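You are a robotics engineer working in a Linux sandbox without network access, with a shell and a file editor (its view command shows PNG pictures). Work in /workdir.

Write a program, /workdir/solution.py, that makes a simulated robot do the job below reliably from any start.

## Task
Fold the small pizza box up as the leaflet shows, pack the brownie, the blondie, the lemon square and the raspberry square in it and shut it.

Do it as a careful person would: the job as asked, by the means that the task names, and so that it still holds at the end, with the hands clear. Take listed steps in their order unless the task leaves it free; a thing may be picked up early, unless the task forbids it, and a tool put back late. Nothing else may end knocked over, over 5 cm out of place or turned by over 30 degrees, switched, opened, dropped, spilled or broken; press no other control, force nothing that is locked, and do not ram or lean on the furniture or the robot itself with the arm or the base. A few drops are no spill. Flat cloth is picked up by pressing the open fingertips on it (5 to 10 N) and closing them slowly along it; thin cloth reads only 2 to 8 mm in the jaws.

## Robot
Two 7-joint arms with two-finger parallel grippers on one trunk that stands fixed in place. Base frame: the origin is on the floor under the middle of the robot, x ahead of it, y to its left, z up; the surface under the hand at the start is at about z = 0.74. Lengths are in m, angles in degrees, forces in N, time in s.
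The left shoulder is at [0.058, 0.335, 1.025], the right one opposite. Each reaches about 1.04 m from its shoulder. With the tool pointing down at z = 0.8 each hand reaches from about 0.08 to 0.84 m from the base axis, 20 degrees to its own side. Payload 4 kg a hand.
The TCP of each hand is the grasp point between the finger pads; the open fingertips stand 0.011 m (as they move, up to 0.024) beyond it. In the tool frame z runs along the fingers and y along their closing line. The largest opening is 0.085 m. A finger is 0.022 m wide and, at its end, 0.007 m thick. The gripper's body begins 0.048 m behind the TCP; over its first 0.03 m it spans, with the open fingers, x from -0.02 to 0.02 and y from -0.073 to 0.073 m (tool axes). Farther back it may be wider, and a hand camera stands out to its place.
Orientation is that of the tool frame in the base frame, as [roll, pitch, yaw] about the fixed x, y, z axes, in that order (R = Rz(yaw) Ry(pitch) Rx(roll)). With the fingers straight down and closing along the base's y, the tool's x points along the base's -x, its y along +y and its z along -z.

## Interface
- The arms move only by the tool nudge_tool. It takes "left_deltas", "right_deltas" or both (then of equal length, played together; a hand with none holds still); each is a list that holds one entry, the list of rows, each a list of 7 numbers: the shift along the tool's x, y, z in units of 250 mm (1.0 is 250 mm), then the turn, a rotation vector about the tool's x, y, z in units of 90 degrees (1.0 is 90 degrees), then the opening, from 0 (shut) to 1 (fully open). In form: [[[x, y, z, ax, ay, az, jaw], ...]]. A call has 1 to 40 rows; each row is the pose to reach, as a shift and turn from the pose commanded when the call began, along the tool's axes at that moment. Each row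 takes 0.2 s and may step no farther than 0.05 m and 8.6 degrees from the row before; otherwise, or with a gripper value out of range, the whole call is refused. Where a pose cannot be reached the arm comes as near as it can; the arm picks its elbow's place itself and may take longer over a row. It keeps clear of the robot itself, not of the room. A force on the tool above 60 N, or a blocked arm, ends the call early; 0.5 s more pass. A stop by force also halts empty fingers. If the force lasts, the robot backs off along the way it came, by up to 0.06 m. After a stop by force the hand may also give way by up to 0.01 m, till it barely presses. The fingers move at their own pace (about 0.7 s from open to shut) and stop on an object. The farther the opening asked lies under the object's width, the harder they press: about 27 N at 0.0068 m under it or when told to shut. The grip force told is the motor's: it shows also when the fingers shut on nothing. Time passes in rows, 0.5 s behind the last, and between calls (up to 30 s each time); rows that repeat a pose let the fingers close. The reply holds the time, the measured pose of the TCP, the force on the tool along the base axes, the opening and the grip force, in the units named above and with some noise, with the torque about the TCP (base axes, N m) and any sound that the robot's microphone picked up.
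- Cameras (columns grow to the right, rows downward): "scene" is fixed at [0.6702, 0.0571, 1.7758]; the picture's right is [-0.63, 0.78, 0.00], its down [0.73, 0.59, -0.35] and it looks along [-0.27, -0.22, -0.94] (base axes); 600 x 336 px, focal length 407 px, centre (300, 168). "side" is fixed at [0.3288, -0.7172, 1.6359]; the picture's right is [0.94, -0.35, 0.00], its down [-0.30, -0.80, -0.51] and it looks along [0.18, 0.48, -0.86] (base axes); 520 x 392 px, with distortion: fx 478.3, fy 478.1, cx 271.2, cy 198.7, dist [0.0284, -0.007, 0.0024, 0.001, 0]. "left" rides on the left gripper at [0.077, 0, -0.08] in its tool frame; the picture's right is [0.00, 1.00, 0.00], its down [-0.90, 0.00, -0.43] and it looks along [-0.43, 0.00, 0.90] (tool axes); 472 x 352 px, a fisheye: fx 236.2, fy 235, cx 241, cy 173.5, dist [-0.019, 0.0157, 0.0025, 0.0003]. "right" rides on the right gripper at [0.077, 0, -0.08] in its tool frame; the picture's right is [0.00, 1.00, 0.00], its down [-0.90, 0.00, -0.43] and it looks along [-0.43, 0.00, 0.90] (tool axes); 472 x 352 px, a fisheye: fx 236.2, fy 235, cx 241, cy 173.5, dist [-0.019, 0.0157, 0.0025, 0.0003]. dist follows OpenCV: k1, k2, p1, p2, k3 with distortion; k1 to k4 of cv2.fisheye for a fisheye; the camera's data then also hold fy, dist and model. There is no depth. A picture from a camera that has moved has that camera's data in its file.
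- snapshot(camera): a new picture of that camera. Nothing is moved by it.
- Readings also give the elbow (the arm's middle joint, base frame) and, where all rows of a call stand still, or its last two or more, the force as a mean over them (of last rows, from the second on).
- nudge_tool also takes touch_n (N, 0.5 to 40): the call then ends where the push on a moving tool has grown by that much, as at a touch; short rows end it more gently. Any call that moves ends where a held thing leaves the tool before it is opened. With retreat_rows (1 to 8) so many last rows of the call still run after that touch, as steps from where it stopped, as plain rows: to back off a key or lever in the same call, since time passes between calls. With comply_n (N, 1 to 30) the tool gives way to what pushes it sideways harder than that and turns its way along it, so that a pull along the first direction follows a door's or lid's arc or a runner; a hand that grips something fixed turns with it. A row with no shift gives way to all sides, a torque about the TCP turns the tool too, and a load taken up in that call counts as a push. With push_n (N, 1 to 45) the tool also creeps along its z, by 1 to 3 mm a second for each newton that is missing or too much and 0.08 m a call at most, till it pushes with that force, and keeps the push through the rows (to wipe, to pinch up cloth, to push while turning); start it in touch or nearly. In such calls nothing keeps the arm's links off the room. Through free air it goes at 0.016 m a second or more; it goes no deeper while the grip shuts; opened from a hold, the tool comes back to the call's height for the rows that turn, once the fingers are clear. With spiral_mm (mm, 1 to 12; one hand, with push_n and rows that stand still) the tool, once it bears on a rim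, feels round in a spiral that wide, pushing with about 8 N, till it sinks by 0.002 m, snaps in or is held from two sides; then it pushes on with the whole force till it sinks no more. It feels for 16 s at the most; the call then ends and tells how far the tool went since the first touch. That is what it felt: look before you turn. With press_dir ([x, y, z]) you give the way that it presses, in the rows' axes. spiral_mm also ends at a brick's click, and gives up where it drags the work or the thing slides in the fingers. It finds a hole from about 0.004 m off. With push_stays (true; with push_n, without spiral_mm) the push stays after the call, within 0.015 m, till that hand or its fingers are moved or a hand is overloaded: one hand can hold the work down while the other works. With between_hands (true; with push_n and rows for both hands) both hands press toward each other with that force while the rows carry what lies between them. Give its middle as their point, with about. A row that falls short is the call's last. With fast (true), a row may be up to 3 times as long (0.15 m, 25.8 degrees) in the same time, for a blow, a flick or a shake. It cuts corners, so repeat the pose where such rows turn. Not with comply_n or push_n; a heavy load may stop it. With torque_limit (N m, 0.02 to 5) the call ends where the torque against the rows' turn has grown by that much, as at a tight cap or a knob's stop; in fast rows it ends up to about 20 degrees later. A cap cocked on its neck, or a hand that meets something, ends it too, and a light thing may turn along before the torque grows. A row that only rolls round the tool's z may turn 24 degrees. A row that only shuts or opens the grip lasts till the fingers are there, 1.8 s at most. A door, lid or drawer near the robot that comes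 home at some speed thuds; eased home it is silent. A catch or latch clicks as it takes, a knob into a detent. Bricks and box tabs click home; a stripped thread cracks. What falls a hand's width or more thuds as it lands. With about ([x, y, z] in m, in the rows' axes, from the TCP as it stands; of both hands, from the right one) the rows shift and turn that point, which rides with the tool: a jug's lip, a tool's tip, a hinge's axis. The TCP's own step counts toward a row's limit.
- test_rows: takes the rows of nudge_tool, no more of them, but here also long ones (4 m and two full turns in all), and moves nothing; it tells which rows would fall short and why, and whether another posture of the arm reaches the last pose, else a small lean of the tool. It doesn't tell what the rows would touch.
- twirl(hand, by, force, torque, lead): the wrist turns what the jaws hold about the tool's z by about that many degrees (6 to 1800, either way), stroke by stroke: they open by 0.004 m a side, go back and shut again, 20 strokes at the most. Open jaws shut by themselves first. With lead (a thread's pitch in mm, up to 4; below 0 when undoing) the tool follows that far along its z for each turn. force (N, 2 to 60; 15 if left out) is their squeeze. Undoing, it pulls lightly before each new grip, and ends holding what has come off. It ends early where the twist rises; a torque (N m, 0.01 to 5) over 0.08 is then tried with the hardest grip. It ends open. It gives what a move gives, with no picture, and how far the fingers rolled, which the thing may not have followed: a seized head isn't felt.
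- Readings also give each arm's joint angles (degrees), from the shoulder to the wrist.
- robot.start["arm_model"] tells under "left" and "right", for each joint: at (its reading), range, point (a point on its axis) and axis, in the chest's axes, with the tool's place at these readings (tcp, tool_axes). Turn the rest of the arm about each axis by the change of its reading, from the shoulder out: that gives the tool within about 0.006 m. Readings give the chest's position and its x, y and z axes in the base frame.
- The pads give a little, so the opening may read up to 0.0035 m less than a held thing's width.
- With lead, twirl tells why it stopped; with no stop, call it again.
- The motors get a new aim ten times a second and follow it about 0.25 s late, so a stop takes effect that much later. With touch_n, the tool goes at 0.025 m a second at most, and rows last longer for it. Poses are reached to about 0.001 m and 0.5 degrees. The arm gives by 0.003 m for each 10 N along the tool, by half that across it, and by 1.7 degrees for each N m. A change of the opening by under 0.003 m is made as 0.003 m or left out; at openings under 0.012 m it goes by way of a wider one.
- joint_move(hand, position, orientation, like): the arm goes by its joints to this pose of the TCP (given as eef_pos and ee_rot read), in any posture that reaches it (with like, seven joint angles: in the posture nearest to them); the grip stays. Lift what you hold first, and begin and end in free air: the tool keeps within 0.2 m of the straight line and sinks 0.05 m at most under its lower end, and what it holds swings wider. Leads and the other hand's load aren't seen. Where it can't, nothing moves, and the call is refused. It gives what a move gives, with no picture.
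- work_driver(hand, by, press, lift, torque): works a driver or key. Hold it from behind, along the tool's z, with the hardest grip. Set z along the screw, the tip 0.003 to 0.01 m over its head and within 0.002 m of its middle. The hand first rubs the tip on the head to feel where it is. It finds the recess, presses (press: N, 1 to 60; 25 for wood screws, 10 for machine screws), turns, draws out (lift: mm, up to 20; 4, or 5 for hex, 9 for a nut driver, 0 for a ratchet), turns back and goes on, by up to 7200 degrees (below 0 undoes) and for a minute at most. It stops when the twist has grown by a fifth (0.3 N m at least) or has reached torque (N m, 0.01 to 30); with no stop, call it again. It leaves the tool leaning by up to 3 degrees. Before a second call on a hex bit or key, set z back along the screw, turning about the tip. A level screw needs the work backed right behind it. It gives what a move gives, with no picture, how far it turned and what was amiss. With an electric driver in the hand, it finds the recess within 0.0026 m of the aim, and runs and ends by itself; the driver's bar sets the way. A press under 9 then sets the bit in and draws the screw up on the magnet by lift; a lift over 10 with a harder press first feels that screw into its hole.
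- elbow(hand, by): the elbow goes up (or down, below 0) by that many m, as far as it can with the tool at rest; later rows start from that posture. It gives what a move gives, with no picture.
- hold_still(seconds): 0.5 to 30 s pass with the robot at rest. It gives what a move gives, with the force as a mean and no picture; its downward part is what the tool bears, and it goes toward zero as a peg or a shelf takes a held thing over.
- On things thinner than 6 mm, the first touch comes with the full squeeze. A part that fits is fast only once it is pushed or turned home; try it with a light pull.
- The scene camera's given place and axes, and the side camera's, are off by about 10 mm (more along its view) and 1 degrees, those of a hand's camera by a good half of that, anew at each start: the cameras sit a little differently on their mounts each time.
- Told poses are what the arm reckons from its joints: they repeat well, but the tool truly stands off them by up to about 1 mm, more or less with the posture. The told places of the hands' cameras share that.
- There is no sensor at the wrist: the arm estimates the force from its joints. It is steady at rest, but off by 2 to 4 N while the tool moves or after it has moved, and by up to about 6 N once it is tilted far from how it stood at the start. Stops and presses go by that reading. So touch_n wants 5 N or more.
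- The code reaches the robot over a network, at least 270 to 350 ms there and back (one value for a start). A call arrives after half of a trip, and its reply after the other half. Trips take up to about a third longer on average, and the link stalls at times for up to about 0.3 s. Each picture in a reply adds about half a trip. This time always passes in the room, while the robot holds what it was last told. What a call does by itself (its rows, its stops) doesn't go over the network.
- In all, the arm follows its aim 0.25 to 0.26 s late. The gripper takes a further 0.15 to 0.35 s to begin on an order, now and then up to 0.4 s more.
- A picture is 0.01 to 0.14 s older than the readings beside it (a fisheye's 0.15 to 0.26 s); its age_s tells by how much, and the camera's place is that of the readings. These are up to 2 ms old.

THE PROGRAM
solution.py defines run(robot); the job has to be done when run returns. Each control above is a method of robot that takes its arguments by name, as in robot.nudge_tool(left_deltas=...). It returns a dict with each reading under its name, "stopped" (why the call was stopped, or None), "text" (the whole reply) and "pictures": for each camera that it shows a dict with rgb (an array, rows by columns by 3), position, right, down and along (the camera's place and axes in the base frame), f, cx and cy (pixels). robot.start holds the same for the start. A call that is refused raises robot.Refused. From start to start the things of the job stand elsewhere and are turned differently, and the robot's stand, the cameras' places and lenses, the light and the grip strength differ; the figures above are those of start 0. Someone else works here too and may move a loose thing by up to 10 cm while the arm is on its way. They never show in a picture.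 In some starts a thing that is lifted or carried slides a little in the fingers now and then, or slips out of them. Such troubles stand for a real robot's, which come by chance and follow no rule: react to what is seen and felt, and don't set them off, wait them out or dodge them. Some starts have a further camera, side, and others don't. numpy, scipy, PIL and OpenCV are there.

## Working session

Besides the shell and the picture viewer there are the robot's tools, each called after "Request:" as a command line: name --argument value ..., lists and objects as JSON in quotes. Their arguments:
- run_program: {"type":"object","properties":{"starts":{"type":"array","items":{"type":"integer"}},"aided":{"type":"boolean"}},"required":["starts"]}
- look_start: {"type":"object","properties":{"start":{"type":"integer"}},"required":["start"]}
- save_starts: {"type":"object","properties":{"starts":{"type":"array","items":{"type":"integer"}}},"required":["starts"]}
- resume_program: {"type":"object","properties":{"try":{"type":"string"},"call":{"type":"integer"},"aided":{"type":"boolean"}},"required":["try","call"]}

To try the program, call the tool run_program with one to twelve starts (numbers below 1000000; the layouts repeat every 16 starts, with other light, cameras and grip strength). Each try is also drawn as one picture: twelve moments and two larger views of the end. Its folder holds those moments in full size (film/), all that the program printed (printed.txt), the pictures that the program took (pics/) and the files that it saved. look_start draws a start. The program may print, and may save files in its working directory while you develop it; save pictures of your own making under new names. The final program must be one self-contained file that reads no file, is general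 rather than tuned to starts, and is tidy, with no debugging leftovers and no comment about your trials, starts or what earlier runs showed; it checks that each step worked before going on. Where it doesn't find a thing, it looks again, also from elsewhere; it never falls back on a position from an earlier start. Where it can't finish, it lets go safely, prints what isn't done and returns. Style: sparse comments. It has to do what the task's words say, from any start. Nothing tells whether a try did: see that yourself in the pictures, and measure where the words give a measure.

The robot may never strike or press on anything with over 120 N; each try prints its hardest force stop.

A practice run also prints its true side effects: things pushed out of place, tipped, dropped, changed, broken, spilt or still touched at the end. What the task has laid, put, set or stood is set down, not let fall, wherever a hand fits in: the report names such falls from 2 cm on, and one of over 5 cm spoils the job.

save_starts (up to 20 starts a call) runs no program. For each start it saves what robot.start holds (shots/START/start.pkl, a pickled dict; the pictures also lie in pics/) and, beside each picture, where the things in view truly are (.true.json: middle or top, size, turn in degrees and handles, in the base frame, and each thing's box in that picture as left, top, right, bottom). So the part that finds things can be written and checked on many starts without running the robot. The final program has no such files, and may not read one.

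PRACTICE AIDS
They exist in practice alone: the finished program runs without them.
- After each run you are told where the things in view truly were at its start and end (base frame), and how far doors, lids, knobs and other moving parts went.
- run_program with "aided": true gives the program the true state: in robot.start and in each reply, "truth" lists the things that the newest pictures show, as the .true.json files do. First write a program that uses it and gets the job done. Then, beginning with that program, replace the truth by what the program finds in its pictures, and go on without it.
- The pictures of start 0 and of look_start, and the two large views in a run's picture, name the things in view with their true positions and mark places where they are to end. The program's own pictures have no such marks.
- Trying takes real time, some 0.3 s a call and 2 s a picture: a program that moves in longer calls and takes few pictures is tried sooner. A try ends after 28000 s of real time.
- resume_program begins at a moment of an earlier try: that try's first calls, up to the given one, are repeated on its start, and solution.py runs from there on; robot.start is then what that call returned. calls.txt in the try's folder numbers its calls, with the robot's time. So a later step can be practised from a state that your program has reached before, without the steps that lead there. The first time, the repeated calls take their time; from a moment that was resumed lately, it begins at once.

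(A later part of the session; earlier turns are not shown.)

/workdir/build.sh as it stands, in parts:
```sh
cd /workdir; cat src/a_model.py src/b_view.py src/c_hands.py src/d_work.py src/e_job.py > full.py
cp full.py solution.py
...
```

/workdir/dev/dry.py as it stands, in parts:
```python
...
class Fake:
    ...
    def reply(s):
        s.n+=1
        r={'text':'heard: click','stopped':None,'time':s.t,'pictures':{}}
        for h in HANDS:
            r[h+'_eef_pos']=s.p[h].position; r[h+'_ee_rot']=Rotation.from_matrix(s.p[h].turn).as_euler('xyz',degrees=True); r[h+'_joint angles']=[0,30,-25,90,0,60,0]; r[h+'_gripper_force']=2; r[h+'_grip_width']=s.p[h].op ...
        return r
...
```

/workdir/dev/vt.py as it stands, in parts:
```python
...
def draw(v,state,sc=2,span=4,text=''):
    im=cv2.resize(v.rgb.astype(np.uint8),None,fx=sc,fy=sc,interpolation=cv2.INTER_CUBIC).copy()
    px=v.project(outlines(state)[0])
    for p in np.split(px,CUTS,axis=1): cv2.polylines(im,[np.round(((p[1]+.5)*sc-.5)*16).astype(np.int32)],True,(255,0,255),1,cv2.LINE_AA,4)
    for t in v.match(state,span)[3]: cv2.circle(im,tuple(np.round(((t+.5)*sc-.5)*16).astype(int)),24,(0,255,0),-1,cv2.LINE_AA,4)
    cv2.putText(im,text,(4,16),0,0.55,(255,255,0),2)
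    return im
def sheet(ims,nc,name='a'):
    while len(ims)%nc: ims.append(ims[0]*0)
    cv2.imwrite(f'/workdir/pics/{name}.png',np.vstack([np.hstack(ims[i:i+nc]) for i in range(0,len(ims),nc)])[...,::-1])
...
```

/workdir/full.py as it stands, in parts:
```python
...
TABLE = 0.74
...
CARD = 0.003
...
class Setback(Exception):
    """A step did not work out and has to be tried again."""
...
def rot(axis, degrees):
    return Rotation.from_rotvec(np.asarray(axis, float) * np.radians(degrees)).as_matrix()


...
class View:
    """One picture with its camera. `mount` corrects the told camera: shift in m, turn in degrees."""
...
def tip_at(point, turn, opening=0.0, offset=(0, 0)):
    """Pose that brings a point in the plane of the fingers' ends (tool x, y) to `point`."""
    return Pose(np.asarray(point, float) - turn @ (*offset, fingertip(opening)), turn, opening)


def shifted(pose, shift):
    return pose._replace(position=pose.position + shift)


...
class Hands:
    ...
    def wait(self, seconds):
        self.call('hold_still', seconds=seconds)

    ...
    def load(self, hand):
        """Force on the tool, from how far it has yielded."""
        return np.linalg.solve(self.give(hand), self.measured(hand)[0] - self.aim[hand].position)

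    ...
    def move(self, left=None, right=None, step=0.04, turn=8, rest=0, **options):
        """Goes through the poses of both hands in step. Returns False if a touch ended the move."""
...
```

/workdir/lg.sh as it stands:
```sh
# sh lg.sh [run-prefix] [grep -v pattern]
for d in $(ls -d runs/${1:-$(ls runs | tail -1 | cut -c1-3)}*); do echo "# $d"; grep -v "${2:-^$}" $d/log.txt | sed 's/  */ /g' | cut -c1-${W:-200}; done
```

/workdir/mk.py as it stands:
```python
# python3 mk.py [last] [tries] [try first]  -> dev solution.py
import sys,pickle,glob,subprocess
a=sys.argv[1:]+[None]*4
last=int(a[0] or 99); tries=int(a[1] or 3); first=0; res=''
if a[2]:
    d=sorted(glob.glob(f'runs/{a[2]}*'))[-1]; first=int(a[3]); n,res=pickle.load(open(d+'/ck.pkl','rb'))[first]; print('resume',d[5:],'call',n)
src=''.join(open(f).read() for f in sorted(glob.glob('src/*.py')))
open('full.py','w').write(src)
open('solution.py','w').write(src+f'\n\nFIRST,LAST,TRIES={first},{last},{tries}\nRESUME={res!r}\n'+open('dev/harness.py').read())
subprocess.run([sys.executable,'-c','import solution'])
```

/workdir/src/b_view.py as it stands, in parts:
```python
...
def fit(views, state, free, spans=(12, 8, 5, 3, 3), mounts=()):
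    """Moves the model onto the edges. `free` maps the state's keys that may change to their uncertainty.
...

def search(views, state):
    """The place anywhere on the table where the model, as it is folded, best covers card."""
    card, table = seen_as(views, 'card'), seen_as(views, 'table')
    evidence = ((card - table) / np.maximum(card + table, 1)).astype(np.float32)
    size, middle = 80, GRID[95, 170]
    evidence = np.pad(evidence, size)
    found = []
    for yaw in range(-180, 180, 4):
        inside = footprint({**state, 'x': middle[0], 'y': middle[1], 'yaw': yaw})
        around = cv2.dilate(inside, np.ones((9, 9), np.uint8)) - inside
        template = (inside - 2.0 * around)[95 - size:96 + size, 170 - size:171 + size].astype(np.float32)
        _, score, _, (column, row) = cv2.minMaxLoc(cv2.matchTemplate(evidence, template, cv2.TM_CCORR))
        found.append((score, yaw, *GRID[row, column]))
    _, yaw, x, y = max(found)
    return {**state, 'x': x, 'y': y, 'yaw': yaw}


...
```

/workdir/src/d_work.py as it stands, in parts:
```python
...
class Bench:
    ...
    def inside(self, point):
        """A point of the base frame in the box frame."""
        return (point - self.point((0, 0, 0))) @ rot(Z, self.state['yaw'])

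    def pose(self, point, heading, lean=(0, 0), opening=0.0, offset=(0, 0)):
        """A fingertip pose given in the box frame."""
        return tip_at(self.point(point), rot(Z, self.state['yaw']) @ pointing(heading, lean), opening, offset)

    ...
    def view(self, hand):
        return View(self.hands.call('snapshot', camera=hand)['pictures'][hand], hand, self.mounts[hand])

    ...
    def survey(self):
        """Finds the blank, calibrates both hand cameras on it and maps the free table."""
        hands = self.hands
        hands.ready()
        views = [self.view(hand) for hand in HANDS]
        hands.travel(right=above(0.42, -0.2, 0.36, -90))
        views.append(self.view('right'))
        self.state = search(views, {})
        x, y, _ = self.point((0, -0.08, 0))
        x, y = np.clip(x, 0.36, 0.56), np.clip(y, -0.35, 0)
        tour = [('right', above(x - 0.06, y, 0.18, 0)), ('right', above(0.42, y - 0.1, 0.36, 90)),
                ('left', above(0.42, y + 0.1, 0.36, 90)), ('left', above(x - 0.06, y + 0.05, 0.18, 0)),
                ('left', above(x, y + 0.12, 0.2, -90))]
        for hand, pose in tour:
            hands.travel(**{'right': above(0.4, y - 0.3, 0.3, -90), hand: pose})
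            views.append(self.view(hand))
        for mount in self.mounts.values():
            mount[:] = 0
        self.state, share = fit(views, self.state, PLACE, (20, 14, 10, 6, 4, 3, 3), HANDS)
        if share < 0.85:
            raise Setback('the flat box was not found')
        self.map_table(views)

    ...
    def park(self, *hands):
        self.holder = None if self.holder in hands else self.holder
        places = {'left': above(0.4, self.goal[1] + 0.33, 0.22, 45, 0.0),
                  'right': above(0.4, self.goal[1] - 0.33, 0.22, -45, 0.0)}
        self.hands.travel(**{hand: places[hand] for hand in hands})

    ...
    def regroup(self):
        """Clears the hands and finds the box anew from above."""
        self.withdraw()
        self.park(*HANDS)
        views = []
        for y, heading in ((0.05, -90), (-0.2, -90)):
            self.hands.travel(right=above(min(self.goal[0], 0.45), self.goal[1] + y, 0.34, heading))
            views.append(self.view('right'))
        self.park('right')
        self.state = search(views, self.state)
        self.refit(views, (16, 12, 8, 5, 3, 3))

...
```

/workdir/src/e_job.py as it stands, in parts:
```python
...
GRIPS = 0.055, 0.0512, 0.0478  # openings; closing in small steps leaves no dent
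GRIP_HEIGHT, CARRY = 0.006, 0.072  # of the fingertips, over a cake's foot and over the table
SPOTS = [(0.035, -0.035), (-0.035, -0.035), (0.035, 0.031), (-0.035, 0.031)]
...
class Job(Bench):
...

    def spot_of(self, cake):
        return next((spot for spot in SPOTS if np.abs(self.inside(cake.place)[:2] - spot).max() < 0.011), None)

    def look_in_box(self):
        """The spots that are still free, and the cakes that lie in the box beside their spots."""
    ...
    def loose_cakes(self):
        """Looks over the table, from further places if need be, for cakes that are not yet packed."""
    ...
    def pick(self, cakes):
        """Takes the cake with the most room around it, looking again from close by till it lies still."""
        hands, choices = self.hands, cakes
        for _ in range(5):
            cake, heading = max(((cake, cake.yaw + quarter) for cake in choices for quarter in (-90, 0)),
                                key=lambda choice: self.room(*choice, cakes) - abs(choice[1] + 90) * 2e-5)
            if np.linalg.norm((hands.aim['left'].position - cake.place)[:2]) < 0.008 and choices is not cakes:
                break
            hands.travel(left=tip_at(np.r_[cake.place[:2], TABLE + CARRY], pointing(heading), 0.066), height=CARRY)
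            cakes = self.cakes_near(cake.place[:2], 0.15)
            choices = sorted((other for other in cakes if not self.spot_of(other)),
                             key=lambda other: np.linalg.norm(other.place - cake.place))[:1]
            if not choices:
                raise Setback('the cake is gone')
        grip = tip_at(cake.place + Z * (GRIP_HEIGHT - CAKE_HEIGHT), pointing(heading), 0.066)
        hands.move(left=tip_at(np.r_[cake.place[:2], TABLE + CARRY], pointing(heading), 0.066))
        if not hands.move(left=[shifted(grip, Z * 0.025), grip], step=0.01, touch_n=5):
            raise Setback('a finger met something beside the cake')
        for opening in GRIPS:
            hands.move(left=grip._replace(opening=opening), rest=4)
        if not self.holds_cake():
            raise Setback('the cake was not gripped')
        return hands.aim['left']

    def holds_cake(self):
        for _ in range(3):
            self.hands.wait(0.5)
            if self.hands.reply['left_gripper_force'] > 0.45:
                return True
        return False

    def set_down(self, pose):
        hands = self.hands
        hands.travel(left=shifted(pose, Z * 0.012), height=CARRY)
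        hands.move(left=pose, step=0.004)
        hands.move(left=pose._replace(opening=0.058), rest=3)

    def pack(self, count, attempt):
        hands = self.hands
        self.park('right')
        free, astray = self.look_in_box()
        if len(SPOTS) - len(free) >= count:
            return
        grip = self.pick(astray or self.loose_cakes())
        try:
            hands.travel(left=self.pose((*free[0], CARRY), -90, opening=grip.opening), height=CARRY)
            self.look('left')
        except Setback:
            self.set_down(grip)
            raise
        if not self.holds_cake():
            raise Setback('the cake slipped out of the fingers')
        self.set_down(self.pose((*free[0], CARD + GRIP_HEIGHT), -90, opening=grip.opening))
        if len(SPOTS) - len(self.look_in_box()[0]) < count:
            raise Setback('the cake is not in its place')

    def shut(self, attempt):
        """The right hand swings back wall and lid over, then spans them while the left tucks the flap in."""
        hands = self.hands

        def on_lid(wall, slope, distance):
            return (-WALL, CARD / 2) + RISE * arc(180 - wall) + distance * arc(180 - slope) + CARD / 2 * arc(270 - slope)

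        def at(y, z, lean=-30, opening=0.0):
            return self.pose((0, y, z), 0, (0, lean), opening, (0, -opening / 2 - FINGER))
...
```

```bash
cd /workdir && grep 'fit p\|===' runs/043_start0/log.txt | cut -c1-100; cat > show.py <<'EOF'
# python3 show.py RUN "[idx]" cols scale : pictures with the model at the estimated state before the fit (magenta)
import sys
exec(open('/workdir/dev/vt.py').read())
d=sorted(glob.glob(f'/workdir/runs/{sys.argv[1]}*'))[-1]
P=pickle.load(open(d+'/pics.pkl','rb')); ims=[]
for i in eval(sys.argv[2]):
    p=P[i]; v=View(p,p['cam'],p['mount']); st=p['truth'] if len(sys.argv)>5 else p['state']
    ims.append(draw(v,st,float(sys.argv[4]),14,p['cam'][0]+' '+p['tag']))
sheet(ims,int(sys.argv[3]))
EOF
python3 show.py 043 "[13,14,15,16,17,18]" 3 1
```

```text
=== 13 cake 1 (attempt 0) call 253 t=663
   fit p0 err 0.0 0.1 -0.1 sh1.00 flap=55/61 ffe=83/90
   fit p3 err 0.8 -0.9 -0.4 sh0.99 flap=55/61 ffe=83/90
   fit p4 err 0.2 0.1 -0.1 sh1.00 flap=55/61 ffe=83/90
=== 14 cake 2 (attempt 0) call 274 t=706
   fit p5 err 0.1 0.0 -0.2 sh1.00 flap=55/61 ffe=83/90
   fit p8 err -0.0 -0.9 -0.2 sh1.00 flap=55/61 ffe=83/90
   fit p9 err 0.3 0.4 -0.1 sh1.00 flap=55/61 ffe=83/90 nfe=84/90
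=== 15 cake 3 (attempt 0) call 295 t=746
   fit p10 err -0.0 0.2 -0.1 sh1.00 wt=87/92 flap=55/61 ffe=83/90 nfe=83/90
   fit p13 err 1.2 12.0 0.1 sh0.82 flap=55/61 ffe=83/90 nfe=83/90
   fit p14 err 1.7 -0.3 0.4 sh1.00 wt=86/92 flap=55/61 ffe=82/90 nfe=83/90
   fit p16 err 1.6 -0.0 0.3 sh0.99 wt=86/92 ffe=85/90
=== 15 cake 3 (attempt 1) call 324 t=809
   fit p17 err 1.1 0.3 0.4 sh1.00 wt=86/92 ffe=84/90 nfe=84/90
   fit p20 err 0.5 -221.1 179.6 sh0.72 fw=95/90 wt=85/92 flap=66/61
=== 15 cake 3 (attempt 2) call 337 t=840
   fit p21 err 0.5 -221.1 179.6 sh0.35 fw=95/90 wt=85/92 flap=66/61
```

View /workdir/pics/a.png

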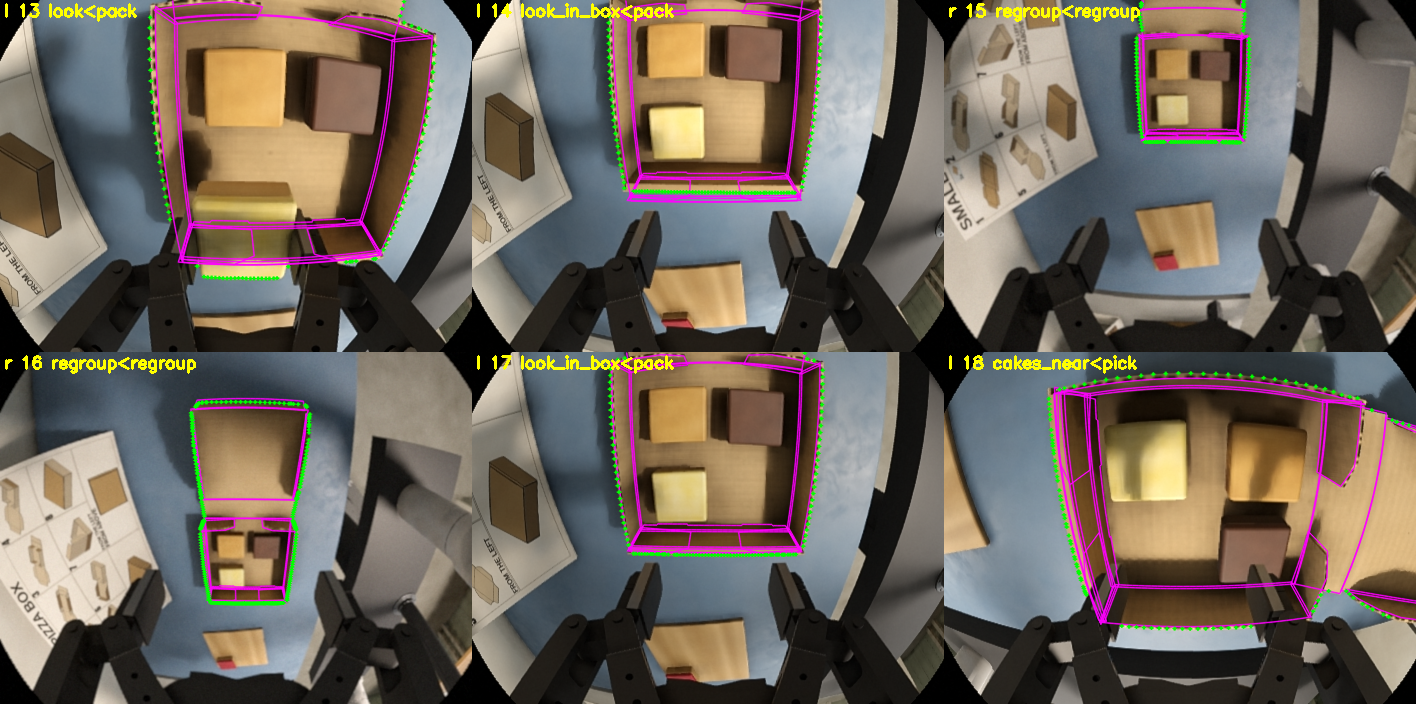

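```bash
cd /workdir && python3 - <<'EOF'
p='src/e_job.py'; s=open(p).read()
s=s.replace('''    def spot_of(self, cake):
        return next((spot for spot in SPOTS if np.abs(self.inside(cake.place)[:2] - spot).max() < 0.011), None)
''','''    def spot_of(self, cake, slack=0.013):
        return next((spot for spot in SPOTS if np.abs(self.inside(cake.place)[:2] - spot).max() < slack), None)
''')
s=s.replace("(other for other in cakes if not self.spot_of(other))","(other for other in cakes if not self.spot_of(other, 0.007))")
a=s.index("    def holds_cake(self"); b=s.index("    def shut(self")
s=s[:a]+'''    def holds_cake(self):
        for _ in range(4):
            if self.hands.reply['left_gripper_force'] > 0.45:
                return True
            self.hands.wait(0.5)
        return False

    def carry(self, goal):
        """Takes the cake to above `goal`, low over the table and higher only near the box."""
        start, path = self.hands.aim['left'], []
        spin = Rotation.from_matrix(start.turn.T @ goal.turn).as_rotvec(degrees=True)
        for share in np.linspace(0, 1, 2 + int(np.linalg.norm(goal.position - start.position) / 0.025)):
            place = start.position + (goal.position - start.position) * share
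            x, y, _ = self.inside(place)
            height = CARRY if abs(x) < 0.15 and y < 0.15 else CARRY - 0.022
            path.append(tip_at(np.r_[place[:2], TABLE + height], start.turn @ rot(spin, share), start.opening))
        self.hands.move(left=path, step=0.03, rest=1)

    def set_down(self, pose):
        self.hands.move(left=shifted(pose, Z * 0.012), step=0.02)
        self.hands.move(left=pose, step=0.004)
        self.hands.move(left=pose._replace(opening=0.058), rest=3)

    def pack(self, count, attempt):
        self.park('right')
        free, astray = self.look_in_box()
        if len(SPOTS) - len(free) >= count:
            return
        grip = self.pick(astray or self.loose_cakes())
        goal = self.pose((*free[0], CARD + GRIP_HEIGHT), -90, opening=grip.opening)
        self.carry(goal)
        if not self.holds_cake():
            raise Setback('the cake slipped out of the fingers')
        if fit([self.view('left')], self.state, {'x': 0.002, 'y': 0.002}, (5, 5))[1] < 0.6:
            self.carry(grip)
            self.set_down(grip)
            raise Setback('the box is not where it was')
        self.set_down(goal)
        if len(SPOTS) - len(self.look_in_box()[0]) < count:
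            raise Setback('the cake is not in its place')

'''+s[b:]
s=s.replace("CARRY = 0.006, 0.072","CARRY = 0.006, 0.07")
open(p,'w').write(s)
p='src/b_view.py'; s=open(p).read()
s=s.replace("def search(views, state):","def search(views, state, yaws):").replace("for yaw in range(-180, 180, 4):","for yaw in yaws:")
open(p,'w').write(s)
p='src/d_work.py'; s=open(p).read()
s=s.replace("search(views, {})","search(views, {}, range(-180, 180, 4))").replace("search(views, self.state)","search(views, self.state, self.state['yaw'] + np.arange(-60, 61, 4))")
open(p,'w').write(s)
EOF
python3 mk.py 17 3 043 15
```

```text
resume 043_start0 call 295
```

Request:
resume_program --try "043_start0" --call 295 --aided true

```text
start 0: the program ran to its end; ended at 869 s after 58 calls; force stops 0; side effects: none; picture: runs/044_start0/film.png
truly, at the start (base frame, m): small pizza box middle [0.404, -0.208, 0.741], turned -162.0 degrees; brownie middle [0.428, 0.1, 0.762], turned 12.0 degrees; small pizza box inside top [0.404, -0.209, 0.743], turned -162.0 degrees; blondie middle [0.513, 0.114, 0.762], turned 5.0 degrees; lemon square middle [0.412, 0.199, 0.762], turned 7.0 degrees; raspberry square middle [0.497, 0.213, 0.762], turned 14.0 degrees; small pizza box left side middle [0.51, -0.172, 0.741], turned to 0.0 degrees (shut 90.0, open 0.0); small pizza box left back ear middle [0.547, -0.283, 0.741], turned to 0.0 degrees (shut 90.0, open 0.0); small pizza box back wall middle [0.441, -0.319, 0.741], turned to -0.0 degrees (shut 90.0, open 0.0); small pizza box left front ear middle [0.473, -0.061, 0.741], turned to -0.0 degrees (shut 90.0, open 0.0); small pizza box front wall middle [0.367, -0.096, 0.741], turned to -0.0 degrees (shut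 90.0, open 0.0); pizza box leaflet middle [0.76, -0.247, 0.873], turned -80.0 degrees; small pizza box left lid wing middle [0.574, -0.396, 0.741], turned to 0.0 degrees (shut 90.0, open 0.0); small pizza box wall top middle [0.358, -0.069, 0.741], turned to -0.0 degrees (shut 90.0, open 0.0); small pizza box right side middle [0.297, -0.243, 0.741], turned to 0.0 degrees (shut 90.0, open 0.0); small pizza box lid middle [0.476, -0.425, 0.741], turned to 0.0 degrees (shut 90.0, open 0.0)
truly, at the end (base frame, m): small pizza box middle [0.436, -0.195, 0.741], turned -179.0 degrees; brownie middle [0.402, -0.229, 0.755], turned 0.0 degrees; small pizza box inside top [0.436, -0.197, 0.743], turned -179.0 degrees; blondie middle [0.473, -0.231, 0.755], turned -90.0 degrees; lemon square middle [0.472, -0.163, 0.755], turned -89.0 degrees; raspberry square middle [0.497, 0.213, 0.762], turned 14.0 degrees; small pizza box lid flap middle [0.439, -0.493, 0.854], turned to 60.7 degrees (shut 90.0, open 0.0); small pizza box wall top middle [0.435, -0.106, 0.792], turned to 91.7 degrees (shut 90.0, open 0.0); small pizza box right lid wing middle [0.36, -0.408, 0.818], turned to 101.3 degrees (shut 90.0, open 0.0); small pizza box lid middle [0.439, -0.412, 0.799], turned to -2.1 degrees (shut 90.0, open 0.0); small pizza box inner wall middle [0.435, -0.11, 0.767], turned to 87.5 degrees (shut 90.0, open 0.0); small pizza box front wall middle [0.435, -0.103, 0.767], turned to 89.5 degrees (shut 90.0, open 0.0); small pizza box right side middle [0.351, -0.196, 0.767], turned to 91.5 degrees (shut 90.0, open 0.0); small pizza box left lid wing middle [0.517, -0.406, 0.818], turned to 101.2 degrees (shut 90.0, open 0.0); small pizza box left side middle [0.523, -0.194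, 0.767], turned to 90.7 degrees (shut 90.0, open 0.0); small pizza box right back ear middle [0.38, -0.284, 0.766], turned to 88.8 degrees (shut 90.0, open 0.0)
truly, parts that move: small pizza box left side turns from 90 (shut) to 0 (open) degrees: 0 at the start, 0 to 91.5 on the way, 90.7 at the end; small pizza box left back ear turns from 90 (shut) to 0 (open) degrees: 0 at the start, 0 to 89.9 on the way, 89.9 at the end; small pizza box back wall turns from 90 (shut) to 0 (open) degrees: -0 at the start, -0 to 25.8 on the way, 25.8 at the end; small pizza box left front ear turns from 90 (shut) to 0 (open) degrees: -0 at the start, -0 to -0 on the way, -0 at the end; small pizza box front wall turns from 90 (shut) to 0 (open) degrees: -0 at the start, -0 to 89.5 on the way, 89.5 at the end; small pizza box left lid wing turns from 90 (shut) to 0 (open) degrees: 0 at the start, 0 to 101.2 on the way, 101.2 at the end; small pizza box wall top turns from 90 (shut) to 0 (open) degrees: -0 at the start, -0 to 91.7 on the way, 91.7 at the end; small pizza box right side turns from 90 (shut) to 0 (open) degrees: 0 at the start, 0 to 91.5 on the way, 91.5 at the end
cake 4: the cake is gone
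cake 4: the cake is gone
cake 4: the cake is gone
Not done: cake 4, shut the lid
```

```bash
cd /workdir; sh lg.sh '' 's pick<pack *$\|set_down\|holds_cake'
```

```text
# runs/044_start0
=== 15 cake 3 (attempt 0) call 295 t=746
 fit p0 err -0.0 0.3 -0.1 sh1.00 wt=87/92 flap=55/61 ffe=83/90 nfe=83/90
[306] 770s pick<pack gl=0.0516/0.6 
[307] 773s pick<pack gl=0.0473/1.8 
[308] 777s carry<pack gl=0.0473/1.4 lemo=[0.47, -0.163, 0.814]/-89.0
 fit p4 err 0.9 0.5 -0.3 sh1.00 wt=86/92 flap=55/61 ffe=83/90 nfe=83/90
=== 16 cake 4 (attempt 0) call 314 t=785
 fit p5 err 0.6 0.5 -0.3 sh1.00 wt=86/92 flap=55/61 ffe=83/90 nfe=83/90
 SETBACK the cake is gone
[322] 798s withdraw<regroup 
[324] 806s travel<park gl=0.0000/19.5 
[329] 816s travel<park gr=0.0000/21.2 
 fit p9 err 1.1 0.4 -0.3 sh1.00 wt=86/92 nfe=84/90
=== 16 cake 4 (attempt 1) call 329 t=816
 fit p10 err 0.8 1.0 -0.3 sh1.00 wt=85/92 nfe=83/90
 SETBACK the cake is gone
[337] 832s withdraw<regroup 
[339] 840s travel<park gl=0.0000/22.0 
[344] 850s travel<park gr=0.0000/21.4 
 fit p14 err 0.5 -0.2 -0.4 sh1.00 wt=85/92 ffe=85/90 nfe=83/90
=== 16 cake 4 (attempt 2) call 344 t=850
 fit p15 err 0.6 0.9 -0.2 sh1.00 wt=85/92 nfe=83/90
 SETBACK the cake is gone
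[352] 866s withdraw 
END yaw=1 tilt=0 bw=26 nbe=89 ns=92 fbe=90 fs=91 lid=-2 nw=101 fw=90 nfe=90 wt=92 ffe=90 iw=88 fw=101 flap=61 t=869 cpu=12
```

```bash
cd /workdir; ls; wc -l src/*
```

```text
build.sh
cam.py
dev
full.py
hull.py
last.sh
lg.sh
mk.py
mk.sh
pics
runs
sheet.py
shots
show.py
solution.py
src
start0
t.py
t2.py
tab.py
  125 src/a_model.py
  195 src/b_view.py
  184 src/c_hands.py
  204 src/d_work.py
  451 src/e_job.py
 1159 total
```

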